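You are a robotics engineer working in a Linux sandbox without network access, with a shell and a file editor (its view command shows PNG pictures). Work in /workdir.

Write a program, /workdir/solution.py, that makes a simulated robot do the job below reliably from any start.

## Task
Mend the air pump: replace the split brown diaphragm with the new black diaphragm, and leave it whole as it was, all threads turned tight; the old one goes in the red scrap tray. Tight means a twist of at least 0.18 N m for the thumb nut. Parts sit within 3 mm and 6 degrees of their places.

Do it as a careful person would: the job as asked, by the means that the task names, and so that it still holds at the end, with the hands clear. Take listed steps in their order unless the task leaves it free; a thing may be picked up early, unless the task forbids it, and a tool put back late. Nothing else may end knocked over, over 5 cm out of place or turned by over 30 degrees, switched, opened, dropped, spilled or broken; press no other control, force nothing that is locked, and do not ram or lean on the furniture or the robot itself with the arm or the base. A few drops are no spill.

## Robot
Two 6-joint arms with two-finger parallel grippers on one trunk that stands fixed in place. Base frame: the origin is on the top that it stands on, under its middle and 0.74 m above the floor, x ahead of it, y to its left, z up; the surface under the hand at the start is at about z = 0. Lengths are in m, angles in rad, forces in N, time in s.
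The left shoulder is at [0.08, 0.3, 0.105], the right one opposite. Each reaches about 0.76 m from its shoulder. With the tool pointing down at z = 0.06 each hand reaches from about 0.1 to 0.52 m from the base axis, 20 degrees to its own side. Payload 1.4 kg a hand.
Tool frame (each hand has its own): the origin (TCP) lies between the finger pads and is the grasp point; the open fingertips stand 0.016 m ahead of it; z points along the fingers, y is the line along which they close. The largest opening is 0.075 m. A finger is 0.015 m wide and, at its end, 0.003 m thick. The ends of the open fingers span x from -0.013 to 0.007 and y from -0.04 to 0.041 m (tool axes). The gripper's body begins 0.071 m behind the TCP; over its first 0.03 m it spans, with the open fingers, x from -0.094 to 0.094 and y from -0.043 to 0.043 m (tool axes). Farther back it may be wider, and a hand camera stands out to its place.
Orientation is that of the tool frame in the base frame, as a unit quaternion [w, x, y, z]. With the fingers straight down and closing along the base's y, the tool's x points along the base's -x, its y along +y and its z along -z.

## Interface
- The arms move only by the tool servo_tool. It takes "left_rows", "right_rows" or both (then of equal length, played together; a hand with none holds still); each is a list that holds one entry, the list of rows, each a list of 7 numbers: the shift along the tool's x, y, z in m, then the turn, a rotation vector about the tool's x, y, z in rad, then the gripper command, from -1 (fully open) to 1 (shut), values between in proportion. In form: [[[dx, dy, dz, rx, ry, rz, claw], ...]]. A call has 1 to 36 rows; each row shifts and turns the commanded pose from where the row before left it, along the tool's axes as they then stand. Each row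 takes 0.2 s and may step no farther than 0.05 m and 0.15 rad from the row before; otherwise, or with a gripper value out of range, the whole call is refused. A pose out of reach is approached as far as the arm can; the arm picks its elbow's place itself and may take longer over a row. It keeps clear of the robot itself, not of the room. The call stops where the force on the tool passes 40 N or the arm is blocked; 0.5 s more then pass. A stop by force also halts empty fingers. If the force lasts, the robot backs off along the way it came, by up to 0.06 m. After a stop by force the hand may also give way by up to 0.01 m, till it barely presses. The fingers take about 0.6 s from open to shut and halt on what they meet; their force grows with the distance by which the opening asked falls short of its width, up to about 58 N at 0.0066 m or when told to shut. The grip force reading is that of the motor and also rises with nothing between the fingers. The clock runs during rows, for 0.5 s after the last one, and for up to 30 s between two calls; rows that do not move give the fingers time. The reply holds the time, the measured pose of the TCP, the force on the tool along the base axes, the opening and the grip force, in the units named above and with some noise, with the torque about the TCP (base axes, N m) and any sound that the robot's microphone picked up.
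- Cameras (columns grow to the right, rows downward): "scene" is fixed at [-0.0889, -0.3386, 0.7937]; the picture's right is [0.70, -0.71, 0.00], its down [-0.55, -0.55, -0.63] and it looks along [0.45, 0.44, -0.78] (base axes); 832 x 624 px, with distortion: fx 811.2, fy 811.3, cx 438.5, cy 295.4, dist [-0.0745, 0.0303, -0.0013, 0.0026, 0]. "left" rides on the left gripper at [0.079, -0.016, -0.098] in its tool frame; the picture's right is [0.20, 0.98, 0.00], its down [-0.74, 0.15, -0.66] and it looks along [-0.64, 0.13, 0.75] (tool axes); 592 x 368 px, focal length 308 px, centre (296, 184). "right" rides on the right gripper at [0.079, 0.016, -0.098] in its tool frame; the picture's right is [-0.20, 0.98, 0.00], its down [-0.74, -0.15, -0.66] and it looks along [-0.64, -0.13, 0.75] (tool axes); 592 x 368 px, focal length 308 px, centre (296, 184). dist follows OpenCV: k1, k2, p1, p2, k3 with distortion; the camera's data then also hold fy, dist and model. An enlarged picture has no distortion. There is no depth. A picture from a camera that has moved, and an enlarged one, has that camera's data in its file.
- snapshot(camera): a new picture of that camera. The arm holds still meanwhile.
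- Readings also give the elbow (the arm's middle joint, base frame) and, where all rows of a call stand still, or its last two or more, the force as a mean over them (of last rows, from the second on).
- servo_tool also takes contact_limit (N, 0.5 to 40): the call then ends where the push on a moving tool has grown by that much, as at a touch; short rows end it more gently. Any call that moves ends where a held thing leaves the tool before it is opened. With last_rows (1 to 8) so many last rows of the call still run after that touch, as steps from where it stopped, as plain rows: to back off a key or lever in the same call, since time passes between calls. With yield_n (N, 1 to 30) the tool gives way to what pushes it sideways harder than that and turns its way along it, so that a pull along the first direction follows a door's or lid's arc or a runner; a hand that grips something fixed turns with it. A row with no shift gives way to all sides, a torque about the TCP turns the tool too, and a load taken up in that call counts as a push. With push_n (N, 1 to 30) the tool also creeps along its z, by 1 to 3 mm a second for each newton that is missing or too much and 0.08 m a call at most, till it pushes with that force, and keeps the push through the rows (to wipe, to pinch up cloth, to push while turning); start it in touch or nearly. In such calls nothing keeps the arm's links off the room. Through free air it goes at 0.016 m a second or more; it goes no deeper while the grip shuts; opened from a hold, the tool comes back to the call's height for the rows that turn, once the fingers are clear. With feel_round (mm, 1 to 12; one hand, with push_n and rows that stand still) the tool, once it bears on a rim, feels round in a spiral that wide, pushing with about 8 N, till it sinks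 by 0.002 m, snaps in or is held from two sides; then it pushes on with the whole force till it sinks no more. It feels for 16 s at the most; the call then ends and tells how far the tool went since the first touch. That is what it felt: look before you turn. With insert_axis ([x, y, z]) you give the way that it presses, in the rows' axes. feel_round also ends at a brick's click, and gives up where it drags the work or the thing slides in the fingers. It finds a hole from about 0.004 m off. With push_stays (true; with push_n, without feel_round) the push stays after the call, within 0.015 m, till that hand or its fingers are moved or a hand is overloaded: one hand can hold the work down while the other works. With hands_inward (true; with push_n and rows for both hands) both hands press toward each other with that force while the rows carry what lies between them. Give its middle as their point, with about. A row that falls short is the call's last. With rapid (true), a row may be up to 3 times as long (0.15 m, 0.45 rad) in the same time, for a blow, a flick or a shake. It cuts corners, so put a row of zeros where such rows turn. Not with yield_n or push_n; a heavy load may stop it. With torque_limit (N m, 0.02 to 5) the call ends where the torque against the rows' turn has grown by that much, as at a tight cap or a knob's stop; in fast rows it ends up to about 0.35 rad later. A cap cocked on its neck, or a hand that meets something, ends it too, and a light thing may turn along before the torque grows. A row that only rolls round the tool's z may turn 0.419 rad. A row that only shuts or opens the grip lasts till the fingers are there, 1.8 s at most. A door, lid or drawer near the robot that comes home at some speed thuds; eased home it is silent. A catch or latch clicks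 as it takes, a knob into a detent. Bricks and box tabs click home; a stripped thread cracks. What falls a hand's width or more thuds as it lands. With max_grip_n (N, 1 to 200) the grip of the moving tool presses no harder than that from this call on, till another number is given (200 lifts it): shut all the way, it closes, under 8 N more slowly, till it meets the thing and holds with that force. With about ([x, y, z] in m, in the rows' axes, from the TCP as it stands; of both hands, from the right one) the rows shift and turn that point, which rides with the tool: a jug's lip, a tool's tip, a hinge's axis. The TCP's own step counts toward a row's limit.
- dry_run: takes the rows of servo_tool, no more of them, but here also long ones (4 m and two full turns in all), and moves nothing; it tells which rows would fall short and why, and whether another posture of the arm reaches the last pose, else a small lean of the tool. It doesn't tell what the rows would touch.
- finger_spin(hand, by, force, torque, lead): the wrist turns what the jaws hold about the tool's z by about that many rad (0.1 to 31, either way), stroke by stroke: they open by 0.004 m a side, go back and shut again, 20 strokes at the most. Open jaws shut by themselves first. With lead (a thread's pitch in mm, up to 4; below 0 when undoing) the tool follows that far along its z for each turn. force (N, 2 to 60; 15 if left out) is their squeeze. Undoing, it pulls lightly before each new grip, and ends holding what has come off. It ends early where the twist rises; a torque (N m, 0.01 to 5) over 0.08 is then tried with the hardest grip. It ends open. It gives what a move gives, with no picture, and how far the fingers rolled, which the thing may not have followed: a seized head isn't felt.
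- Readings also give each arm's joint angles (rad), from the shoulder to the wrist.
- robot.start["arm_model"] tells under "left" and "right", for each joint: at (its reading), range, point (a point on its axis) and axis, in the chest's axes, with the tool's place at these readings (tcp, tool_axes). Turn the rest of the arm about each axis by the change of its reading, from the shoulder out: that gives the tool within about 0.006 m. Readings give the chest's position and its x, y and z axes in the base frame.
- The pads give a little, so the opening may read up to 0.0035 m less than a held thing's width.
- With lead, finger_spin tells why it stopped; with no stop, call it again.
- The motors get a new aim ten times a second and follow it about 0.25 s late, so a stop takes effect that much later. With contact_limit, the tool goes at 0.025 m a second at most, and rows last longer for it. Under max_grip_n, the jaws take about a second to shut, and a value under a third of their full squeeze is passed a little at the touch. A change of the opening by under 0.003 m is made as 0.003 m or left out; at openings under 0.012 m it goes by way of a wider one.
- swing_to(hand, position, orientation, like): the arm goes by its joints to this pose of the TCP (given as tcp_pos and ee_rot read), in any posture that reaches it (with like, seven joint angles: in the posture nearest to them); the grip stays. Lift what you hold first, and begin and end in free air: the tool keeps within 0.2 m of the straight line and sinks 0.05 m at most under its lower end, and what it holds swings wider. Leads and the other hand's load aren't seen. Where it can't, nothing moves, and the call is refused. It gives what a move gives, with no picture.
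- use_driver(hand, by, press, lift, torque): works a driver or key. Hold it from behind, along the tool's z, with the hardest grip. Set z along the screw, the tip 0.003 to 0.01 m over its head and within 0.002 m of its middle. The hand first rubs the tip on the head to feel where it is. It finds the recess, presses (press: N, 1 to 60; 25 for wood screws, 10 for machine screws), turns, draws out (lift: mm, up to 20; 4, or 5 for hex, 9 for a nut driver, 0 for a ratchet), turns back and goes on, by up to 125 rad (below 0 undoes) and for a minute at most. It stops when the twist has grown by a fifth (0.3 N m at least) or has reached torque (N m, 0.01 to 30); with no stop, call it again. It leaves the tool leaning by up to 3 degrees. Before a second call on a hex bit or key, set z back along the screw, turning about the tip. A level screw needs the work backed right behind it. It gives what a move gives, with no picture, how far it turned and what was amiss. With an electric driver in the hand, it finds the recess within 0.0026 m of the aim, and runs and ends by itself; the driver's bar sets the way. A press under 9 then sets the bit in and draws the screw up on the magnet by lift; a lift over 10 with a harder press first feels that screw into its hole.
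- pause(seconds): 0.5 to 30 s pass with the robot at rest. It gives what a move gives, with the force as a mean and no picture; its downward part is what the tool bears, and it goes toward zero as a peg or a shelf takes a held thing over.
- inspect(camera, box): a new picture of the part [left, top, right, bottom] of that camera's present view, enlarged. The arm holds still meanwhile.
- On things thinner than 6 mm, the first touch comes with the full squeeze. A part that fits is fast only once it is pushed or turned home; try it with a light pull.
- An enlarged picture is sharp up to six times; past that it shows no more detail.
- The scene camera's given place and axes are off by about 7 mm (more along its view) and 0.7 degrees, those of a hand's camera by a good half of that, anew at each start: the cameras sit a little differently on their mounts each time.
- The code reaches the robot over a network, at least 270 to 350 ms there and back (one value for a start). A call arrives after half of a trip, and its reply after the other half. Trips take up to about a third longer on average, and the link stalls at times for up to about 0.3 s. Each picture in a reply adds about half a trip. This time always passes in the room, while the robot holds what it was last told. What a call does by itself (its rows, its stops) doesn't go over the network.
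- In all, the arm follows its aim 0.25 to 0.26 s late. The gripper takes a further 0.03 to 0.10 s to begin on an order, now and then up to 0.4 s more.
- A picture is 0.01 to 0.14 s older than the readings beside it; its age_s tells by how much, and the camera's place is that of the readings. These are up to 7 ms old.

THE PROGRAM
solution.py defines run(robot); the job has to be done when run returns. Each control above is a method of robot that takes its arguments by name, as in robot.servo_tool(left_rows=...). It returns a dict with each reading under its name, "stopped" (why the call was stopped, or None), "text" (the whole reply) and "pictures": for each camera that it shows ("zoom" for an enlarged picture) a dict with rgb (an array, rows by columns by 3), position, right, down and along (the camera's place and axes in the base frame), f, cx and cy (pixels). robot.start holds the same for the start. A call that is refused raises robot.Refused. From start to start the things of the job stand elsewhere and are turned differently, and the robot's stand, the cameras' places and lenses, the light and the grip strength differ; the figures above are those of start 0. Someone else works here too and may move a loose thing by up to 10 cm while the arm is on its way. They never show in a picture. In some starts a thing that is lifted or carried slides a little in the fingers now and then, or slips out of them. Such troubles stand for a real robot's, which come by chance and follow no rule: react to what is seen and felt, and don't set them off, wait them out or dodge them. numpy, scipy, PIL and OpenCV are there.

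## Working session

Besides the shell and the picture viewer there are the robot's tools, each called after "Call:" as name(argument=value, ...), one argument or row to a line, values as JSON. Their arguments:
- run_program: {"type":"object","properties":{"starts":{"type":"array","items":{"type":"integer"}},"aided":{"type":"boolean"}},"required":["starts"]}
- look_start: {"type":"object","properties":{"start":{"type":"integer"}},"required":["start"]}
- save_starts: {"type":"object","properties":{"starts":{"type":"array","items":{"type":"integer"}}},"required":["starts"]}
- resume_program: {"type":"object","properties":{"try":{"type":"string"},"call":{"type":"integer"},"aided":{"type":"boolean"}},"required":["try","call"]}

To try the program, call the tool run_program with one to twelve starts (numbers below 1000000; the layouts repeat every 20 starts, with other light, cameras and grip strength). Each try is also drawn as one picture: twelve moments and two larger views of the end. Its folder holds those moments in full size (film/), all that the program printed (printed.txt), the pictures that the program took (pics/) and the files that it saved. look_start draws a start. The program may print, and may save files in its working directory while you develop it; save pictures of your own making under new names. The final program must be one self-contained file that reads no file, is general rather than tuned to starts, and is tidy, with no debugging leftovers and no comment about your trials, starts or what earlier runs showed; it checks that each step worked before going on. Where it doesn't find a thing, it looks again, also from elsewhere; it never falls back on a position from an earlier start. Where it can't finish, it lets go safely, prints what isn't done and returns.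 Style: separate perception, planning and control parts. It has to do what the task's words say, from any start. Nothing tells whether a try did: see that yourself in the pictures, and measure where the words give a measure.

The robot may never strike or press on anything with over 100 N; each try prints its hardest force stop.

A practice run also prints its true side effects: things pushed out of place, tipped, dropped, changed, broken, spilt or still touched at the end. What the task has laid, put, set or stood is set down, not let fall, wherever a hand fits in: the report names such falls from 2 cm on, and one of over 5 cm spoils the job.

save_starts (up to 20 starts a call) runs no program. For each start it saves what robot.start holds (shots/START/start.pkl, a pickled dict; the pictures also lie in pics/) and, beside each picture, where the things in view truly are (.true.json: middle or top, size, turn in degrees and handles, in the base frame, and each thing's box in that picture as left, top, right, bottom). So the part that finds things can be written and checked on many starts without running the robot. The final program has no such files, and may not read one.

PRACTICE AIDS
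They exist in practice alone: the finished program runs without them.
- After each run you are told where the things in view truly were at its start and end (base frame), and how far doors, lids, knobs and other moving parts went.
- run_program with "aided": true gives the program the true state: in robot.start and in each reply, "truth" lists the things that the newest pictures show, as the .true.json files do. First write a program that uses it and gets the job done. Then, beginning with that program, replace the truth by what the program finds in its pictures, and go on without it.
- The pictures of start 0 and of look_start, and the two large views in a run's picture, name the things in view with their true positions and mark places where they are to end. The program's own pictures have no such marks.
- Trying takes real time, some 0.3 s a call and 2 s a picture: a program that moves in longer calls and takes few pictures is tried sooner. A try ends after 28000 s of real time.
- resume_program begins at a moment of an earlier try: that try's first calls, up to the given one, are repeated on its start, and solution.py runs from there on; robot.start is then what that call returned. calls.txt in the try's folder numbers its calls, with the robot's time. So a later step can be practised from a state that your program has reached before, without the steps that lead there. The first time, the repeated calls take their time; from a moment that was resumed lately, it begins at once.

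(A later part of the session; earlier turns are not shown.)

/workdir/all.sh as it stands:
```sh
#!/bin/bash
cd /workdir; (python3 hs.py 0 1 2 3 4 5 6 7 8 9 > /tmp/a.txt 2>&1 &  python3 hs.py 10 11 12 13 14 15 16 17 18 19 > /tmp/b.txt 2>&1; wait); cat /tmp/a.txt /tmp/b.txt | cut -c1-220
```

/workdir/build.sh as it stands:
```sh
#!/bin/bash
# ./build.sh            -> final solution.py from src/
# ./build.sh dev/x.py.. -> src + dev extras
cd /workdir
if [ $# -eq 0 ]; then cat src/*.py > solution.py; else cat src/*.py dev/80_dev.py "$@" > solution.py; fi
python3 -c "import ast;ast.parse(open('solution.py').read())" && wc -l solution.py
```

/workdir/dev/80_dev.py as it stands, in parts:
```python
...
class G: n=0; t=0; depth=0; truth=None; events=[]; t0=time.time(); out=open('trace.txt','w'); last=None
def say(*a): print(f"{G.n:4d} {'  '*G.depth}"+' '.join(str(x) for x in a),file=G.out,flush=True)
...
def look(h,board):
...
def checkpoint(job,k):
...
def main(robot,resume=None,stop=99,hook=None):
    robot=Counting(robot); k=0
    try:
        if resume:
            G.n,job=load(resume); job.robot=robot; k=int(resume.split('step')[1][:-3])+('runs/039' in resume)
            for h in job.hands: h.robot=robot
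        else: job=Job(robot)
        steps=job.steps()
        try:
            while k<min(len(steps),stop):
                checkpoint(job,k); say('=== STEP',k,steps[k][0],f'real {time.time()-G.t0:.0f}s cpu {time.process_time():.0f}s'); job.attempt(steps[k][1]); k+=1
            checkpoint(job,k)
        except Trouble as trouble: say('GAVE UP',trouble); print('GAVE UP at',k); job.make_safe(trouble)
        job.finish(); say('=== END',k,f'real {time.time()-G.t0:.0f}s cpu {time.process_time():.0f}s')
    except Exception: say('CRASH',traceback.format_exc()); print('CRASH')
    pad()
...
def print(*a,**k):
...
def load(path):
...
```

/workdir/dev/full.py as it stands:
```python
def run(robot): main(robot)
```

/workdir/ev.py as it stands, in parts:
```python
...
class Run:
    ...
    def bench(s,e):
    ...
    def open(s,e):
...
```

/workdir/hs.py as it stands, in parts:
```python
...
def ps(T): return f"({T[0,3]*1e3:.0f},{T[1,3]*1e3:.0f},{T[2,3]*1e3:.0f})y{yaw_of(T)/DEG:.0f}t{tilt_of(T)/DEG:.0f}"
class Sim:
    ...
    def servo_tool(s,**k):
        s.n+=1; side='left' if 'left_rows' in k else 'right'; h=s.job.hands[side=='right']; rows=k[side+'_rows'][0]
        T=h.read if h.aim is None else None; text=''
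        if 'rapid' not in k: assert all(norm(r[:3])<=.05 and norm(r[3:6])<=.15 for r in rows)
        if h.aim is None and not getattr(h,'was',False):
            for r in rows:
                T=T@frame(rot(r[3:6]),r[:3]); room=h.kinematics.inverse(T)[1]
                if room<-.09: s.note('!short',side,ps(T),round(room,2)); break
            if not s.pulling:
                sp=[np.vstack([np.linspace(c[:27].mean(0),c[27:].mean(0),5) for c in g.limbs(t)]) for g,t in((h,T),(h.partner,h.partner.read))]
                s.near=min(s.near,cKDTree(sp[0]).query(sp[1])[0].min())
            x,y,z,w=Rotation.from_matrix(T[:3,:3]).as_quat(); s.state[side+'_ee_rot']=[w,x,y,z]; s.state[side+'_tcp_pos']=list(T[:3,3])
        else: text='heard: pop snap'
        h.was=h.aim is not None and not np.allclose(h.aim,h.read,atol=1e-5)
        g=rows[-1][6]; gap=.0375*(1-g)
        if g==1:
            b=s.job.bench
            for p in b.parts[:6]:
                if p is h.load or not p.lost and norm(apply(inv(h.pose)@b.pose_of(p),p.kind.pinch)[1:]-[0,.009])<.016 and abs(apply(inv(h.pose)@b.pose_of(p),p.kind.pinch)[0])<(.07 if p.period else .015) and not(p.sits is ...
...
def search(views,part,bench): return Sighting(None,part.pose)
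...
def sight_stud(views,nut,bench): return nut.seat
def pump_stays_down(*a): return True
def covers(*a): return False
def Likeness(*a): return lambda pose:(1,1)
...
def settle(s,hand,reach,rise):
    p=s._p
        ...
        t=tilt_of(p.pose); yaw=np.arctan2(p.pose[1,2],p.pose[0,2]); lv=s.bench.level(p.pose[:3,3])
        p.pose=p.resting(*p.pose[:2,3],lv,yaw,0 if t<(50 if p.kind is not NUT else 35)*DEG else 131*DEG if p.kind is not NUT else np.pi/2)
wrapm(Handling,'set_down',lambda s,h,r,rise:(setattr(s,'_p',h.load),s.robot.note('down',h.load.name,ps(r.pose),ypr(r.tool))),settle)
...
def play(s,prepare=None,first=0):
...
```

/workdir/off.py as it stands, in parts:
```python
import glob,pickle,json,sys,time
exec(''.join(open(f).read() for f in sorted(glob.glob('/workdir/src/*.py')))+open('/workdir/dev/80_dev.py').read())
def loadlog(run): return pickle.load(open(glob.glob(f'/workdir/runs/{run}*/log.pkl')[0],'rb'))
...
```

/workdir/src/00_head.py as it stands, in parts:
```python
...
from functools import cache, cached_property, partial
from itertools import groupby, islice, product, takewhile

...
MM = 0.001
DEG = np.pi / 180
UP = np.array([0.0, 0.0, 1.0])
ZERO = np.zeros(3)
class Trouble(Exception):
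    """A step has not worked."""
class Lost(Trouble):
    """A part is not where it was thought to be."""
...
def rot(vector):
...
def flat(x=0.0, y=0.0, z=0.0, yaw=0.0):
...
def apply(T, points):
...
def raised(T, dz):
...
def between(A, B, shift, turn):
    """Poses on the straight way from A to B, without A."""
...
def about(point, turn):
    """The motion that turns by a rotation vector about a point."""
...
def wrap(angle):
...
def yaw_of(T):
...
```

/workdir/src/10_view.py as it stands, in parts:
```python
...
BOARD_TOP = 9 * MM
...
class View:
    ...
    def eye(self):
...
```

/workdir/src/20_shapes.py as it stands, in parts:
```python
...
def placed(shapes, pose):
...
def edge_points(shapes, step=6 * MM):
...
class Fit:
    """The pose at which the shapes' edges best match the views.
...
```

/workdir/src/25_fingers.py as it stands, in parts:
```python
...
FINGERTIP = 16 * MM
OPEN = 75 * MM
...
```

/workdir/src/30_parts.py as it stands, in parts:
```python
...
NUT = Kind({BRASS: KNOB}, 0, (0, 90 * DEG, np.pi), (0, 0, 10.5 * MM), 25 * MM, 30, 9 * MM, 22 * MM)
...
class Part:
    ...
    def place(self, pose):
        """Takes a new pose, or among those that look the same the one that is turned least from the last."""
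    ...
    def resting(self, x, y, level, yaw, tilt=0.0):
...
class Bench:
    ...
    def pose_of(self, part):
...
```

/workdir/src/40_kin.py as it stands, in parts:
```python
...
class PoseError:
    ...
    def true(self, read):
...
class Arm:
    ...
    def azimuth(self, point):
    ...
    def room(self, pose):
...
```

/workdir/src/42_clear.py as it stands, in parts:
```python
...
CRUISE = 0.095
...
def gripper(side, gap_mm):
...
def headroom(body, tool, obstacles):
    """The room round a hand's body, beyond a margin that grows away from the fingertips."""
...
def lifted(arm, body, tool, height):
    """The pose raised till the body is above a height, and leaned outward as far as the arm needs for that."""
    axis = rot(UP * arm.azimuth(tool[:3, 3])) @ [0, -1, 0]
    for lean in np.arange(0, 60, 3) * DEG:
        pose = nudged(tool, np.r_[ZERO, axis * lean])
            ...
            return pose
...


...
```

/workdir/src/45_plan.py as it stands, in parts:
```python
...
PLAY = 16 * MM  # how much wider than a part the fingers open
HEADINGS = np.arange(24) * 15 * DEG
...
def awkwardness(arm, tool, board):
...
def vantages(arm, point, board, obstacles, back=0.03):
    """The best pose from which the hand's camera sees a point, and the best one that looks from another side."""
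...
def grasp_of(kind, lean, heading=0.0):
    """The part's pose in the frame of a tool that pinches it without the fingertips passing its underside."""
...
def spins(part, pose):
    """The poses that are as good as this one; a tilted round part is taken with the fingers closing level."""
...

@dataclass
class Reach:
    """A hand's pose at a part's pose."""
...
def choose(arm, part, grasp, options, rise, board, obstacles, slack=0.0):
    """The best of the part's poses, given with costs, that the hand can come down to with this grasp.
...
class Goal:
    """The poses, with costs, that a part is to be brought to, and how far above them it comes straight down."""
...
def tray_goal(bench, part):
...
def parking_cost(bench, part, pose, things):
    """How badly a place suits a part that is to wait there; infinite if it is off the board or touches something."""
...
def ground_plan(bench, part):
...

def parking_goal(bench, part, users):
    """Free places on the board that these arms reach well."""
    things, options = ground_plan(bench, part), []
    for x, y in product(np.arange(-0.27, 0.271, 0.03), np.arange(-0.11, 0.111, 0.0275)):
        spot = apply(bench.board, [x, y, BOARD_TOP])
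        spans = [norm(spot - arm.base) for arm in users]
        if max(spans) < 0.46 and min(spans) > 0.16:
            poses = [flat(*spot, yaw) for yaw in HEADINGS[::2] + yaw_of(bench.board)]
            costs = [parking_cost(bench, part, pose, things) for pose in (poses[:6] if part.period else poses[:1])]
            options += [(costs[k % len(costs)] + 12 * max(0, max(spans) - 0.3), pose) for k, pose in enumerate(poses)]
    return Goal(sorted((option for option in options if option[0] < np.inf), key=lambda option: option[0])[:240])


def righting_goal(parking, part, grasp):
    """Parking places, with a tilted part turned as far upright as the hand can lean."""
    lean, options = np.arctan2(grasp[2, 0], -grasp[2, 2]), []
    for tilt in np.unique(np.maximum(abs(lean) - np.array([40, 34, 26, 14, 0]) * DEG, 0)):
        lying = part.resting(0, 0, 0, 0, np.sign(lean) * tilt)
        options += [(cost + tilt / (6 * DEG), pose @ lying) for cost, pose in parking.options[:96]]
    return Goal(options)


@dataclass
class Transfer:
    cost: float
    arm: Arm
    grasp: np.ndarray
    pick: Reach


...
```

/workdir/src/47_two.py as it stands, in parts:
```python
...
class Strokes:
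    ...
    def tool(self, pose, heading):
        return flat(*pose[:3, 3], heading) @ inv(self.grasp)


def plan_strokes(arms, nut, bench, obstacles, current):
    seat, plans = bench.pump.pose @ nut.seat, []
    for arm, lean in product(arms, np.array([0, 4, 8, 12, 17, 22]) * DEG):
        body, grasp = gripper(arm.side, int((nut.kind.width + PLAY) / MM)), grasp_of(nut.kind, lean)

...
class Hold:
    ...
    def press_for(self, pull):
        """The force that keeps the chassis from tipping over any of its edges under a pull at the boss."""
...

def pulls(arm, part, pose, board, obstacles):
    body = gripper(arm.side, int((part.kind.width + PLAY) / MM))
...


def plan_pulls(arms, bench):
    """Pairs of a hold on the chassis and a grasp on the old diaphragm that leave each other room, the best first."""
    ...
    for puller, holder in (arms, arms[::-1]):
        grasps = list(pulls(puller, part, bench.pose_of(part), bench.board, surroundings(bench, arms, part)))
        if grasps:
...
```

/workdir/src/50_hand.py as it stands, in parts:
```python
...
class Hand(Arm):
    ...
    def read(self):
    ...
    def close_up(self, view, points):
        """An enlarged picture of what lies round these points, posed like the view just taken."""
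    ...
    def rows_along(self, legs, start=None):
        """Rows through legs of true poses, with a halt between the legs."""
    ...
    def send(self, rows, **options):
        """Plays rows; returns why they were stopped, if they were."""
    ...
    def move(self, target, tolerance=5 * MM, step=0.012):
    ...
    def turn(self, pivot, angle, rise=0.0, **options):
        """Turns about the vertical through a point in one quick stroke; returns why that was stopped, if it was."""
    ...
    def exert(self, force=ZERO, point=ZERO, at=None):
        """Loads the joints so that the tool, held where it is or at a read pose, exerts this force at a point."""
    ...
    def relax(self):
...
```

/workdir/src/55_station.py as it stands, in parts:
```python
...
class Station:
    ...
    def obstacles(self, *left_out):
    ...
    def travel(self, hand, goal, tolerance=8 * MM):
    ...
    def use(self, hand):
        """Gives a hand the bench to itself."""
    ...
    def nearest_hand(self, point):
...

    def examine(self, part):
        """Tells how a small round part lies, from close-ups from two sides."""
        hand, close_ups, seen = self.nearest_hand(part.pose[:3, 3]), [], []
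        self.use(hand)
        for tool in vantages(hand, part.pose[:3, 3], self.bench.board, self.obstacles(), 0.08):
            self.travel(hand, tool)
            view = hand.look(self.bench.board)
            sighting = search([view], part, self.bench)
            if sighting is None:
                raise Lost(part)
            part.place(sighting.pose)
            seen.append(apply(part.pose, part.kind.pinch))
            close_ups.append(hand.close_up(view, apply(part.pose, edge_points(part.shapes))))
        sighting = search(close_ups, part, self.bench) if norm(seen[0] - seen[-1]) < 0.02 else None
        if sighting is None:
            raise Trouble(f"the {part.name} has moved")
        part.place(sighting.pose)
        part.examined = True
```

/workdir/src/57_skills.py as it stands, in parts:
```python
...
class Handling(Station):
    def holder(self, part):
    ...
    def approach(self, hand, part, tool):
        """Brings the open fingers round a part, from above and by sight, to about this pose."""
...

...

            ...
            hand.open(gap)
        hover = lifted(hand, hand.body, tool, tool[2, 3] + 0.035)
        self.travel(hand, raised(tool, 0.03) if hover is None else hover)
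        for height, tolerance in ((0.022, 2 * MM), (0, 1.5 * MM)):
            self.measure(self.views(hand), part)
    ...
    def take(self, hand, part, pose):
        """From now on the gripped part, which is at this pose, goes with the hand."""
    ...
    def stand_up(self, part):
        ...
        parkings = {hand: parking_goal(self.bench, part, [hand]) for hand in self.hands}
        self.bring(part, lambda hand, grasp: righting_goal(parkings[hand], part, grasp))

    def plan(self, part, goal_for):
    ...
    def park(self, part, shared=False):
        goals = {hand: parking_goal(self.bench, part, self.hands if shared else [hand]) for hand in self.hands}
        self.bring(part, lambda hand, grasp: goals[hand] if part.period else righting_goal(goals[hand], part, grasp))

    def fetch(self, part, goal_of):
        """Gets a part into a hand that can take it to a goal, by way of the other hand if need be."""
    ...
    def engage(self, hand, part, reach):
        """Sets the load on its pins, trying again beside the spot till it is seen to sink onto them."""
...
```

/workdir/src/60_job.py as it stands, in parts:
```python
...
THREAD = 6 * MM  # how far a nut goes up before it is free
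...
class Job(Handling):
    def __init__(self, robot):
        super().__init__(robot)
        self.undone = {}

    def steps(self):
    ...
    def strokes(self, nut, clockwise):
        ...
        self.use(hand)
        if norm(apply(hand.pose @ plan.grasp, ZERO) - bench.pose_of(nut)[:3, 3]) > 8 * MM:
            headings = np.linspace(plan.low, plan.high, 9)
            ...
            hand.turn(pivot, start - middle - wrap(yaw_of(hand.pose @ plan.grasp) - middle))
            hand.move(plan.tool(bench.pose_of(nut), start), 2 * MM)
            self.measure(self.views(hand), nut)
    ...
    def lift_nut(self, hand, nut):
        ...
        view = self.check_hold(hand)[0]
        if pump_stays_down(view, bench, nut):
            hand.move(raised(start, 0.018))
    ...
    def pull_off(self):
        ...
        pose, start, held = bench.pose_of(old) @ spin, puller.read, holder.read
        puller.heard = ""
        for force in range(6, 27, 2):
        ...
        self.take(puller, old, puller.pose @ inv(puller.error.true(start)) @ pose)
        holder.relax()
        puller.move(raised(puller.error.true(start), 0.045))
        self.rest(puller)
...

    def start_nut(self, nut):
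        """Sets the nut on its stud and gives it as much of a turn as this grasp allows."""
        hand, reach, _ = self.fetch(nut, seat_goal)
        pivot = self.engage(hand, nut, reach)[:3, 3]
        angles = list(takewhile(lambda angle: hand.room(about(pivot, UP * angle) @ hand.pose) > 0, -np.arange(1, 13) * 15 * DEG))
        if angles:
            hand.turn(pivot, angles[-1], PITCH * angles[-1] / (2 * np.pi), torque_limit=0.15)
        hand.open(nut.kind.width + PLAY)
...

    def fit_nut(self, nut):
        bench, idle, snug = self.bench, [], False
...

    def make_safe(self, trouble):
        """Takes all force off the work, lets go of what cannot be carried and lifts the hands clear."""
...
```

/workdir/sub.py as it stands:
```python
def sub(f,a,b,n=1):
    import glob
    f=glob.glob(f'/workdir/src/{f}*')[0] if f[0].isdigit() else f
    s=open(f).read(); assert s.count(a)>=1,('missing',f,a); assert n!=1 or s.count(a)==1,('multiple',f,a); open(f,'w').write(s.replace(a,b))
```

```bash
cd /workdir && cat > /tmp/e4.py <<'EOF'
exec(open('/workdir/sub.py').read())
sub('/workdir/hs.py',"if h.aim is None and not getattr(h,'was',False):","if h.aim is None:")
sub('/workdir/hs.py',"        h.was=h.aim is not None and not np.allclose(h.aim,h.read,atol=1e-5)\n","")
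EOF
python3 /tmp/e4.py; ./all.sh
```

```text
0 ok 27s near176 picks 7 
1 ok 26s near279 picks 7 
2 ok 26s near201 picks 7 
3 ok 26s near261 picks 7 
4 ok 27s near191 picks 7 
5 ok 29s near262 picks 8 
6 ok 31s near321 picks 9 
7 ok 27s near208 picks 7 
8 FAIL step 10: the left hand was held up (it fell short) 23s near348 picks 7 ['!short left (395,15,96)y100t178 -0.11', '!short left (395,15,96)y106t177 -0.09']
9 FAIL step 5: the left hand has no place for the old diaphragm 19s near395 picks 2 
10 ok 26s near200 picks 7 
11 FAIL step 6: no hand can bring the new diaphragm to its place 29s near279 picks 8 
12 ok 22s near347 picks 7 
13 FAIL step 6: there is no clear way for the left hand 18s near296 picks 3 
14 ok 26s near200 picks 7 
15 ok 29s near207 picks 7 
16 ok 29s near178 picks 7 
17 ok 26s near253 picks 7 
18 ok 28s near254 picks 7 
19 ok 26s near227 picks 8 
```

```bash
cd /workdir; (python3 hs.py -v 8 2>&1 | tail -22 | cut -c1-150 > /tmp/a.txt; python3 hs.py -v 9 2>&1 | grep -v "^  " | tail -6 | cut -c1-150 >> /tmp/a.txt) & (python3 hs.py -v 11 2>&1 | grep -v "^  " | tail -16 | cut -c1-150 > /tmp/b.txt;  python3 hs.py -v 13 2>&1 | tail -22 | grep -v "^    " | cut -c1-150 >> /tmp/b.txt); wait; cat /tmp/a.txt /tmp/b.txt
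```

```text
83 down lever (324,316,9)y-5t0 [-5 -6  0]
== pull off the old diaphragm and put it in the scrap tray
97 hold r [ 12. -13.  22.] [153   7 -29]
125 down old diaphragm (249,-103,16)y36t0 [36 20  0]
== push on the new diaphragm
132 pick new diaphragm l (316,249,9)y62t0 [62  0  0]
142 engage new diaphragm l [-143    0    0]
== put back the lever
157 pick lever l (324,316,9)y-5t0 [-5 -6  0]
169 engage lever l [-83  -6   0]
== put back the cover
181 pick cover l (483,242,9)y-95t0 [-95  -6   0]
192 engage cover l [-83  -6   0]
== screw on and tighten the thumb nut 1
204 pick thumb nut 1 l (256,171,9)y-35t0 [-35   0   0]
215 engage thumb nut 1 l [82  0  0]
== screw on and tighten the thumb nut 2
232 pick thumb nut 2 l (248,81,9)y-35t0 [-35   0   0]
242 engage thumb nut 2 l [-158    0    0]
252 !short left (395,15,96)y100t178 -0.11
253 !short left (395,15,96)y106t177 -0.09
8 FAIL step 10: the left hand was held up (it fell short) 19s near348 picks 7 ['!short left (395,15,96)y100t178 -0.11', '!short left (395,15,96)y106t1
== take out the lever
74 pick lever l (387,135,47)y-109t0 [71  0  0]
85 down lever (333,207,9)y-119t0 [61  0  0]
== pull off the old diaphragm and put it in the scrap tray
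99 hold r [ 12. -13.  22.] [157   7 -29]
9 FAIL step 5: the left hand has no place for the old diaphragm 16s near395 picks 2 
96 hold l [-33. -18.  22.] [-101   12   53]
122 down old diaphragm (315,-331,16)y-59t0 [-59   0   0]
== push on the new diaphragm
129 pick new diaphragm l (190,50,18)y97t131 [-83 -40   0]
141 down new diaphragm (283,124,20)y91t51 [91 40  0]
153 pick new diaphragm r (283,124,27)y-89t131 [ 91 -34   0]
164 down new diaphragm (430,-384,21)y-119t57 [-119   40    0]
175 pick new diaphragm r (430,-384,27)y61t131 [-119  -18    0]
185 down new diaphragm (430,-384,22)y-119t73 [-119   40    0]
195 pick new diaphragm r (430,-384,27)y61t131 [-119  -18    0]
205 down new diaphragm (430,-384,22)y-119t73 [-119   40    0]
215 pick new diaphragm r (430,-384,27)y61t131 [-119  -18    0]
225 down new diaphragm (430,-384,22)y-119t73 [-119   40    0]
235 pick new diaphragm r (430,-384,27)y61t131 [-119  -18    0]
245 down new diaphragm (430,-384,22)y-119t73 [-119   40    0]
11 FAIL step 6: no hand can bring the new diaphragm to its place 26s near279 picks 8 
  File "<string>", line 1665, in travel
  File "<string>", line 1163, in route
Trouble: there is no clear way for the left hand
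== find the pump, the tray and the new diaphragm
== take off the thumb nut 1
19 strokes left 200 lean 0
24 down thumb nut 1 (315,191,9)y-63t0 [-63   0   0]
== take off the thumb nut 2
40 strokes left 200 lean 0
45 down thumb nut 2 (234,225,9)y-63t0 [-63   0   0]
== take off the cover
52 pick cover l (232,58,31)y-112t0 [-112    0    0]
63 down cover (347,279,9)y-33t0 [-33   0   0]
== take out the lever
72 pick lever l (233,61,47)y-112t0 [-112    0    0]
83 down lever (365,98,9)y57t0 [57  0  0]
== pull off the old diaphragm and put it in the scrap tray
97 hold r [37.  0. 34.] [28 14 65]
123 down old diaphragm (239,-111,16)y42t0 [42  0  0]
== push on the new diaphragm
130 pick new diaphragm l (144,306,18)y-122t131 [58 12  0]
13 FAIL step 6: there is no clear way for the left hand 16s near296 picks 3 
```

```bash
cd /workdir && cat > t40.py <<'EOF'
exec(open('/workdir/hs.py').read())
sim,job=play(9); b=job.bench; h=job.holder(b.old)
print([(p.name,ps(p.pose)) for p in b.parts if p.sits is None], ps(b.board)); print('grasp lean',np.arctan2(h.grasp[2,0],-h.grasp[2,2])/DEG)
g=parking_goal(b,b.old,job.hands); print(len(g.options),[(round(c,1),ps(p)) for c,p in g.options[::12]])
EOF
python3 t40.py; python3 - <<'EOF'
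import json
for s in range(20):
    d={}
    for c in('left','right','scene'):
        for t in json.load(open(f'/workdir/shots/{s}/pics/000_{c}.true.json'))['things']: d[t['name']]=t
    f=lambda n:(' '.join(f'{x*1e3:4.0f}' for x in d[n]['centre'][:2])+f" y{d[n]['yaw']:4.0f}") if n in d else '       -       '
    print(f'{s:2d}','board',f('grey project board'),'| pump',f('air pump chassis'),'| tray',f('red scrap tray'),'| new',f('new black diaphragm'))
EOF
```

```text
9 FAIL step 5: the left hand has no place for the old diaphragm 17s near395 picks 2 
[('thumb nut 1', '(278,207,9)y-119t0'), ('thumb nut 2', '(253,56,9)y-29t0'), ('cover', '(310,-33,9)y-179t0'), ('lever', '(333,207,9)y-119t0'), ('old diaphragm', '(390,143,31)y71t0'), ('new diaphragm', '(278,131,9)y-99t0'), ('scrap tray', '(305,-188,9)y21t0'), ('pump', '(386,132,9)y-109t0')] (365,-32,0)y-89t0
grasp lean -20.000091515318715
0 []
 0 board  358   32 y -92 | pump  308   70 y-110 | tray  290 -181 y -92 | new  266  217 y-105
 1 board  320   81 y -89 | pump  298   72 y -58 | tray  248  -79 y   4 | new  214  230 y -55
 2 board  310  101 y -88 | pump  350   86 y -98 | tray  258 -116 y -88 | new  257  300 y  -3
 3 board  320  100 y -90 | pump  277   54 y -70 | tray  260 -115 y -90 | new  218  329 y  43
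 4 board  309   85 y -93 | pump  281   32 y-105 | tray  238 -127 y -93 | new  191  235 y -74
 5 board  320  100 y -90 | pump  351  107 y -33 | tray  260 -115 y -90 | new  163  250 y  80
 6 board  361   41 y -91 | pump  356   62 y -89 | tray        -        | new  209  207 y 157
 7 board  371   24 y -91 | pump  384   34 y -84 | tray  298 -133 y 169 | new  254  218 y-142
 8 board  355   42 y -95 | pump  382   85 y -83 | tray  249 -103 y  51 | new  316  249 y  62
 9 board  365  -32 y -89 | pump  386  132 y-109 | tray  305 -188 y  21 | new  278  131 y -99
10 board  366   53 y -88 | pump  281   63 y -94 | tray  312 -163 y -88 | new  365  276 y-116
11 board  370 -115 y -89 | pump  327 -166 y -62 | tray  315 -331 y -89 | new  190   50 y  97
12 board  354 -224 y -91 | pump  357 -276 y -61 | tray  291 -438 y -91 | new        -       
13 board  310  101 y -93 | pump  232   58 y-112 | tray  239 -111 y -93 | new  144  306 y-122
14 board  308  100 y -89 | pump  281   95 y -94 | tray  250 -115 y -89 | new  197  262 y  57
15 board  320  100 y -90 | pump  284   29 y-108 | tray  260 -115 y -90 | new  274  278 y-151
16 board  305   74 y -91 | pump  303   57 y-136 | tray  243 -140 y -91 | new  237  281 y  68
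17 board  320 -159 y -88 | pump  312 -188 y -67 | tray  266 -376 y -88 | new  197   61 y  -8
18 board  370   51 y -90 | pump  367  120 y -91 | tray  257  -89 y  66 | new  292  271 y -94
19 board  313 -199 y -88 | pump  314 -209 y -32 | tray  261 -416 y -88 | new  250   45 y  38
```

```bash
cd /workdir && cat > /tmp/e5.py <<'EOF'
exec(open('/workdir/sub.py').read())
def cut(f,a,b,new):
    import glob
    f=glob.glob(f'/workdir/src/{f}*')[0]; s=open(f).read(); i=s.index(a); j=s.index(b,i) if b else len(s); open(f,'w').write(s[:i]+new+s[j:])
open('/workdir/sub.py','a').write('''def cut(f,a,b,new):
    import glob
    f=glob.glob(f'/workdir/src/{f}*')[0]; s=open(f).read(); i=s.index(a); j=s.index(b,i) if b else len(s); open(f,'w').write(s[:i]+new+s[j:])
''')
# (a)
cut('60','    def start_nut','    def fit_nut','''    def start_nut(self, nut):
        hand, reach, _ = self.fetch(nut, seat_goal)
        self.engage(hand, nut, reach)
        hand.open(nut.kind.width + PLAY)
        nut.sits = raised(nut.seat, THREAD)

''')
cut('60','        if norm(apply(hand.pose @ plan.grasp, ZERO)','            hand.move(plan.tool(bench.pose_of(nut), start), 2','''        if norm(apply(hand.pose @ plan.grasp, ZERO) - bench.pose_of(nut)[:3, 3]) > 0.01:
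            tools = [plan.tool(bench.pose_of(nut), heading) for heading in np.linspace(plan.low, plan.high, 9)]
            self.approach(hand, nut, min(tools, key=lambda tool: awkwardness(hand, tool, bench.board)))
        else:
            hand.move(plan.tool(bench.pose_of(nut), np.clip(plan.heading(hand.pose), plan.low, plan.high)))
        while True:
            hand.turn(bench.pose_of(nut)[:3, 3], start - plan.heading(hand.pose))
''')
sub('47','''        return flat(*pose[:3, 3], heading) @ inv(self.grasp)

''','''        return flat(*pose[:3, 3], heading) @ inv(self.grasp)

    def heading(self, tool):
        middle = (self.low + self.high) / 2
        return middle + wrap(yaw_of(tool @ self.grasp) - middle)

''')
sub('00','islice, product, takewhile','islice, product')
# (b)
cut('47','def pulls(','def plan_pulls','''def pulls(arm, bench, obstacles):
    """The grasps on the old diaphragm; those with which it cannot go straight to the tray cost more."""
    part, tray = bench.old, tray_goal(bench, bench.old)
    body = gripper(arm.side, int((part.kind.width + PLAY) / MM))
    for lean in 0, 10, -10, 20, -20, 30:
        grasp = grasp_of(part.kind, lean * DEG)
        detour = choose(arm, part, grasp, tray.options, tray.rise, bench.board, obstacles) is None
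        for spun in spins(part, bench.pose_of(part)):
            tool = spun @ inv(grasp)
            if min(arm.room(tool), arm.room(raised(tool, 0.05))) > 0.03 and headroom(body, tool, obstacles) > 0:
                yield Transfer(awkwardness(arm, tool, bench.board) + 1.5 * detour, arm, grasp, Reach(0, spun, tool))


''')
sub('47','pulls(puller, part, bench.pose_of(part), bench.board, surroundings','pulls(puller, bench, surroundings')
cut('45','def parking_goal','@dataclass\nclass Transfer','''def parking_goal(bench, part, users):
    """Free places on the board that these arms reach well; the strip that both reach is left for handing over."""
    things, options = ground_plan(bench, part), []
    for x, y in product(np.arange(-0.27, 0.271, 0.03), np.arange(-0.11, 0.111, 0.0275)):
        spot = apply(bench.board, [x, y, BOARD_TOP])
        spans = [norm(spot - arm.base) for arm in users]
        if max(spans) < 0.52 and min(spans) > 0.16:
            extra = 12 * max(0, max(spans) - 0.3) + 8 * max(0, 0.14 - abs(spot[1]))
            poses = [flat(*spot, yaw) for yaw in HEADINGS[::2] + yaw_of(bench.board)]
            costs = [parking_cost(bench, part, pose, things) for pose in (poses[:6] if part.period else poses[:1])]
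            options += [(costs[k % len(costs)] + extra, pose) for k, pose in enumerate(poses)]
    return Goal(sorted((option for option in options if option[0] < np.inf), key=lambda option: option[0])[:240])


def righting_goal(parking, part, arm, grasp):
    """Parking places, with a tilted part turned as far upright as the hand can lean.

    A part that may fall back is best left where the hand can lean the other way to take it again.
    """
    lean, options = np.arctan2(grasp[2, 0], -grasp[2, 2]), []
    for tilt in np.unique(np.maximum(abs(lean) - np.array([40, 34, 26, 14, 0]) * DEG, 0)):
        lying = part.resting(0, 0, 0, 0, np.sign(lean) * tilt)
        for cost, pose in parking.options[:96]:
            again = tilt < 30 * DEG or arm.room(raised(pose @ inv(grasp_of(part.kind, -np.sign(lean) * 40 * DEG)), 0.03)) > 0
            options.append((cost + tilt / (6 * DEG) + 3 * (not again), pose @ lying))
    return Goal(options)


''')
sub('57','righting_goal(parkings[hand], part, grasp)','righting_goal(parkings[hand], part, hand, grasp)')
sub('57','righting_goal(goals[hand], part, grasp)','righting_goal(goals[hand], part, hand, grasp)')
sub('/workdir/hs.py',"0 if t<(50 if p.kind is not NUT else 35)*DEG else 131*DEG if p.kind is not NUT else np.pi/2","0 if t<(55 if p.kind is not NUT else 35)*DEG else 131*DEG if t>105*DEG else np.pi/2")
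# (d)
sub('42','''    """The pose raised till the body is above a height, and leaned outward as far as the arm needs for that."""
    axis = rot(UP * arm.azimuth(tool[:3, 3])) @ [0, -1, 0]
''','''    """The pose raised till the body is above a height, off the arm's foot, and leaned outward as far as that needs."""
    radial, axis = rot(UP * arm.azimuth(tool[:3, 3])).T[:2] * [[1], [-1]]
    tool = flat(*radial * max(0, 0.16 - radial @ (tool[:3, 3] - arm.base))) @ tool
''')
sub('57','''        hover = lifted(hand, hand.body, tool, tool[2, 3] + 0.035)
        self.travel(hand, raised(tool, 0.03) if hover is None else hover)
''','''        self.travel(hand, raised(tool, 0.05 if hand.room(raised(tool, 0.05)) > 0 else 0.03))
''')
# (e)
cut('32','def pump_stays_down','def covers','''def pump_stays_down(view, bench, part, rise):
    """Whether the pump stands as it did, rather than tipping over an edge after a part that has been lifted."""
    def found(tip):
        return Fit([view], bench.pump.shapes, bench.pump.pose @ tip, [1 * MM] * 2 + [0] * 3 + [0.005],
                   placed(part.shapes, part.pose)).found

    edges = np.array([(78, 0, 0), (-78, 0, 0), (0, 28, 0), (0, -28, 0)]) * MM
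    return found(np.eye(4)) > max(found(about(edge, np.cross(UP, edge) * rise / (edge @ (edge - part.seat[:3, 3]))))
                                  for edge in edges)


''')
sub('60','pump_stays_down(view, bench, nut)','pump_stays_down(view, bench, nut, 9 * MM)')
cut('60','        puller.heard = ""','        holder.relax()\n        puller.move','''        puller.heard = holder.heard = ""
        for force in range(6, 27, 2):
            holder.exert(-np.clip(hold.press_for(force) + 5, 10, 28) * UP, UP * FINGERTIP, held)
            puller.exert(force * UP, UP * 10 * MM, start)
            rise, popped = puller.read[2, 3] - start[2, 3], "pop" in puller.heard + holder.heard
            if popped or rise > 8 * MM:
                break
        old.pose = puller.pose @ inv(puller.error.true(start)) @ pose
        if not (popped or rise > 8 * MM and pump_stays_down(puller.look(bench.board), bench, old, rise)):
            puller.exert(at=start)
            raise Trouble("the old diaphragm does not come off")
        self.take(puller, old, old.pose)
        puller.relax()
''')
# (f)
cut('55','    def examine',None,'''    def examine(self, part):
        """Tells how a small round part lies, from close-ups from two sides."""
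        hand, close_ups = self.nearest_hand(part.pose[:3, 3]), []
        self.use(hand)
        for tool in vantages(hand, part.pose[:3, 3], self.bench.board, self.obstacles(), 0.08):
            self.travel(hand, tool)
            view = hand.look(self.bench.board)
            sighting = search([view], part, self.bench)
            if sighting is None:
                raise Lost(part)
            part.place(sighting.pose)
            close_ups.insert(0, hand.close_up(view, apply(part.pose, edge_points(part.shapes))))
        sighting = search(close_ups, part, self.bench)
        if sighting is None:
            raise Trouble(f"it does not show how the {part.name} lies")
        part.place(sighting.pose)
        part.examined = True
''')
# (g)
cut('60','    def make_safe',None,'''    def make_safe(self):
        """After trouble: takes all force off the work, lets go of what cannot be carried and lifts the hands clear."""
        for hand in self.hands:
            hand.relax()
        for hand in sorted(self.hands, key=lambda hand: hand is not self.current):
            if hand.claw == 1 and not hand.load and hand.gap > 6 * MM:
                hand.open(hand.gap + PLAY)
            clear = lifted(hand, hand.body, hand.pose, CRUISE)
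            if clear is not None and clear[2, 3] > hand.pose[2, 3] + 5 * MM:
                hand.send(hand.rows_along([between(hand.pose, clear, 0.01, 0.1)]))
        self.troubled = False

    def give_up_on(self, part):
        """Forgets where a part is."""
        if self.holder(part):
            self.holder(part).load = None
        part.pose, part.sits, part.lost = self.bench.pose_of(part), None, True

    def attempt(self, *actions):
        """Whether the actions have worked, within some tries."""
        for _ in range(8):
            try:
                if self.troubled:
                    self.make_safe()
                for action in actions:
                    action()
                return True
            except (Trouble, self.robot.Refused) as trouble:
                print(f"Trouble: {trouble}.")
                self.troubled = True
                if isinstance(trouble, Lost):
                    self.give_up_on(trouble.part)
        return False

    def park_loads(self):
        for hand in self.hands:
            if hand.load:
                self.park(hand.load)

    def lower_loads(self):
        """Sets down whatever is still held, right where the hand is."""
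        for hand in self.hands:
            if hand.load:
                down = between(hand.pose, raised(hand.pose, -apply(hand.pose, hand.body.points)[:, 2].min()), 4 * MM, 1)
                hand.send(hand.rows_along([down]), contact_limit=5)
                hand.open(OPEN)
                self.make_safe()

    def finish(self):
        if not self.attempt(self.park_loads):
            self.attempt(self.lower_loads)
        if self.bench.board is not None:
            self.attempt(self.rest_both)


def run(robot):
    job = Job(robot)
    steps = job.steps()
    while steps and job.attempt(job.find_lost, steps[0][1]):
        steps.pop(0)
    job.finish()
    print(f"Not done: {'; '.join(name for name, _ in steps)}." if steps else "The pump is mended.")
''')
sub('60','        self.undone = {}\n','        self.undone, self.troubled = {}, False\n')
s=open('/workdir/dev/80_dev.py').read(); i=s.index("        try:\n            while k<min"); j=s.index("        job.finish(); say")
s=s[:i]+'''        job.__dict__.setdefault('troubled',False)
        if hook: hook(job)
        while k<min(len(steps),stop):
            checkpoint(job,k); say('=== STEP',k,steps[k][0],f'real {time.time()-G.t0:.0f}s cpu {time.process_time():.0f}s')
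            if not job.attempt(job.find_lost,steps[k][1]): say('GAVE UP'); print('GAVE UP at',k); break
            k+=1
'''+s[j:]
open('/workdir/dev/80_dev.py','w').write(s)
EOF
python3 /tmp/e5.py; ./all.sh
```

```text
0 ok 27s near176 picks 7 
1 ok 28s near279 picks 7 
2 ok 27s near201 picks 7 
3 ok 27s near261 picks 7 
4 ok 27s near191 picks 7 
5 ok 29s near262 picks 8 
6 ok 29s near186 picks 8 
7 ok 27s near208 picks 7 
8 ok 27s near238 picks 7 
9 ok 32s near395 picks 8 
10 ok 27s near200 picks 7 
11 ok 35s near268 picks 8 
12 ok 23s near347 picks 7 
13 ok 37s near296 picks 9 
14 ok 26s near200 picks 7 
15 ok 28s near207 picks 7 
16 ok 27s near178 picks 7 
17 ok 25s near253 picks 7 
18 ok 27s near254 picks 7 
19 ok 23s near227 picks 7 
```

```bash
cd /workdir && ./build.sh dev/full.py && df -h /workdir | tail -1 && du -sh runs
```

```text
2474 solution.py
/dev/vda        252G  2.5G   79G   4% /
962M	runs
```

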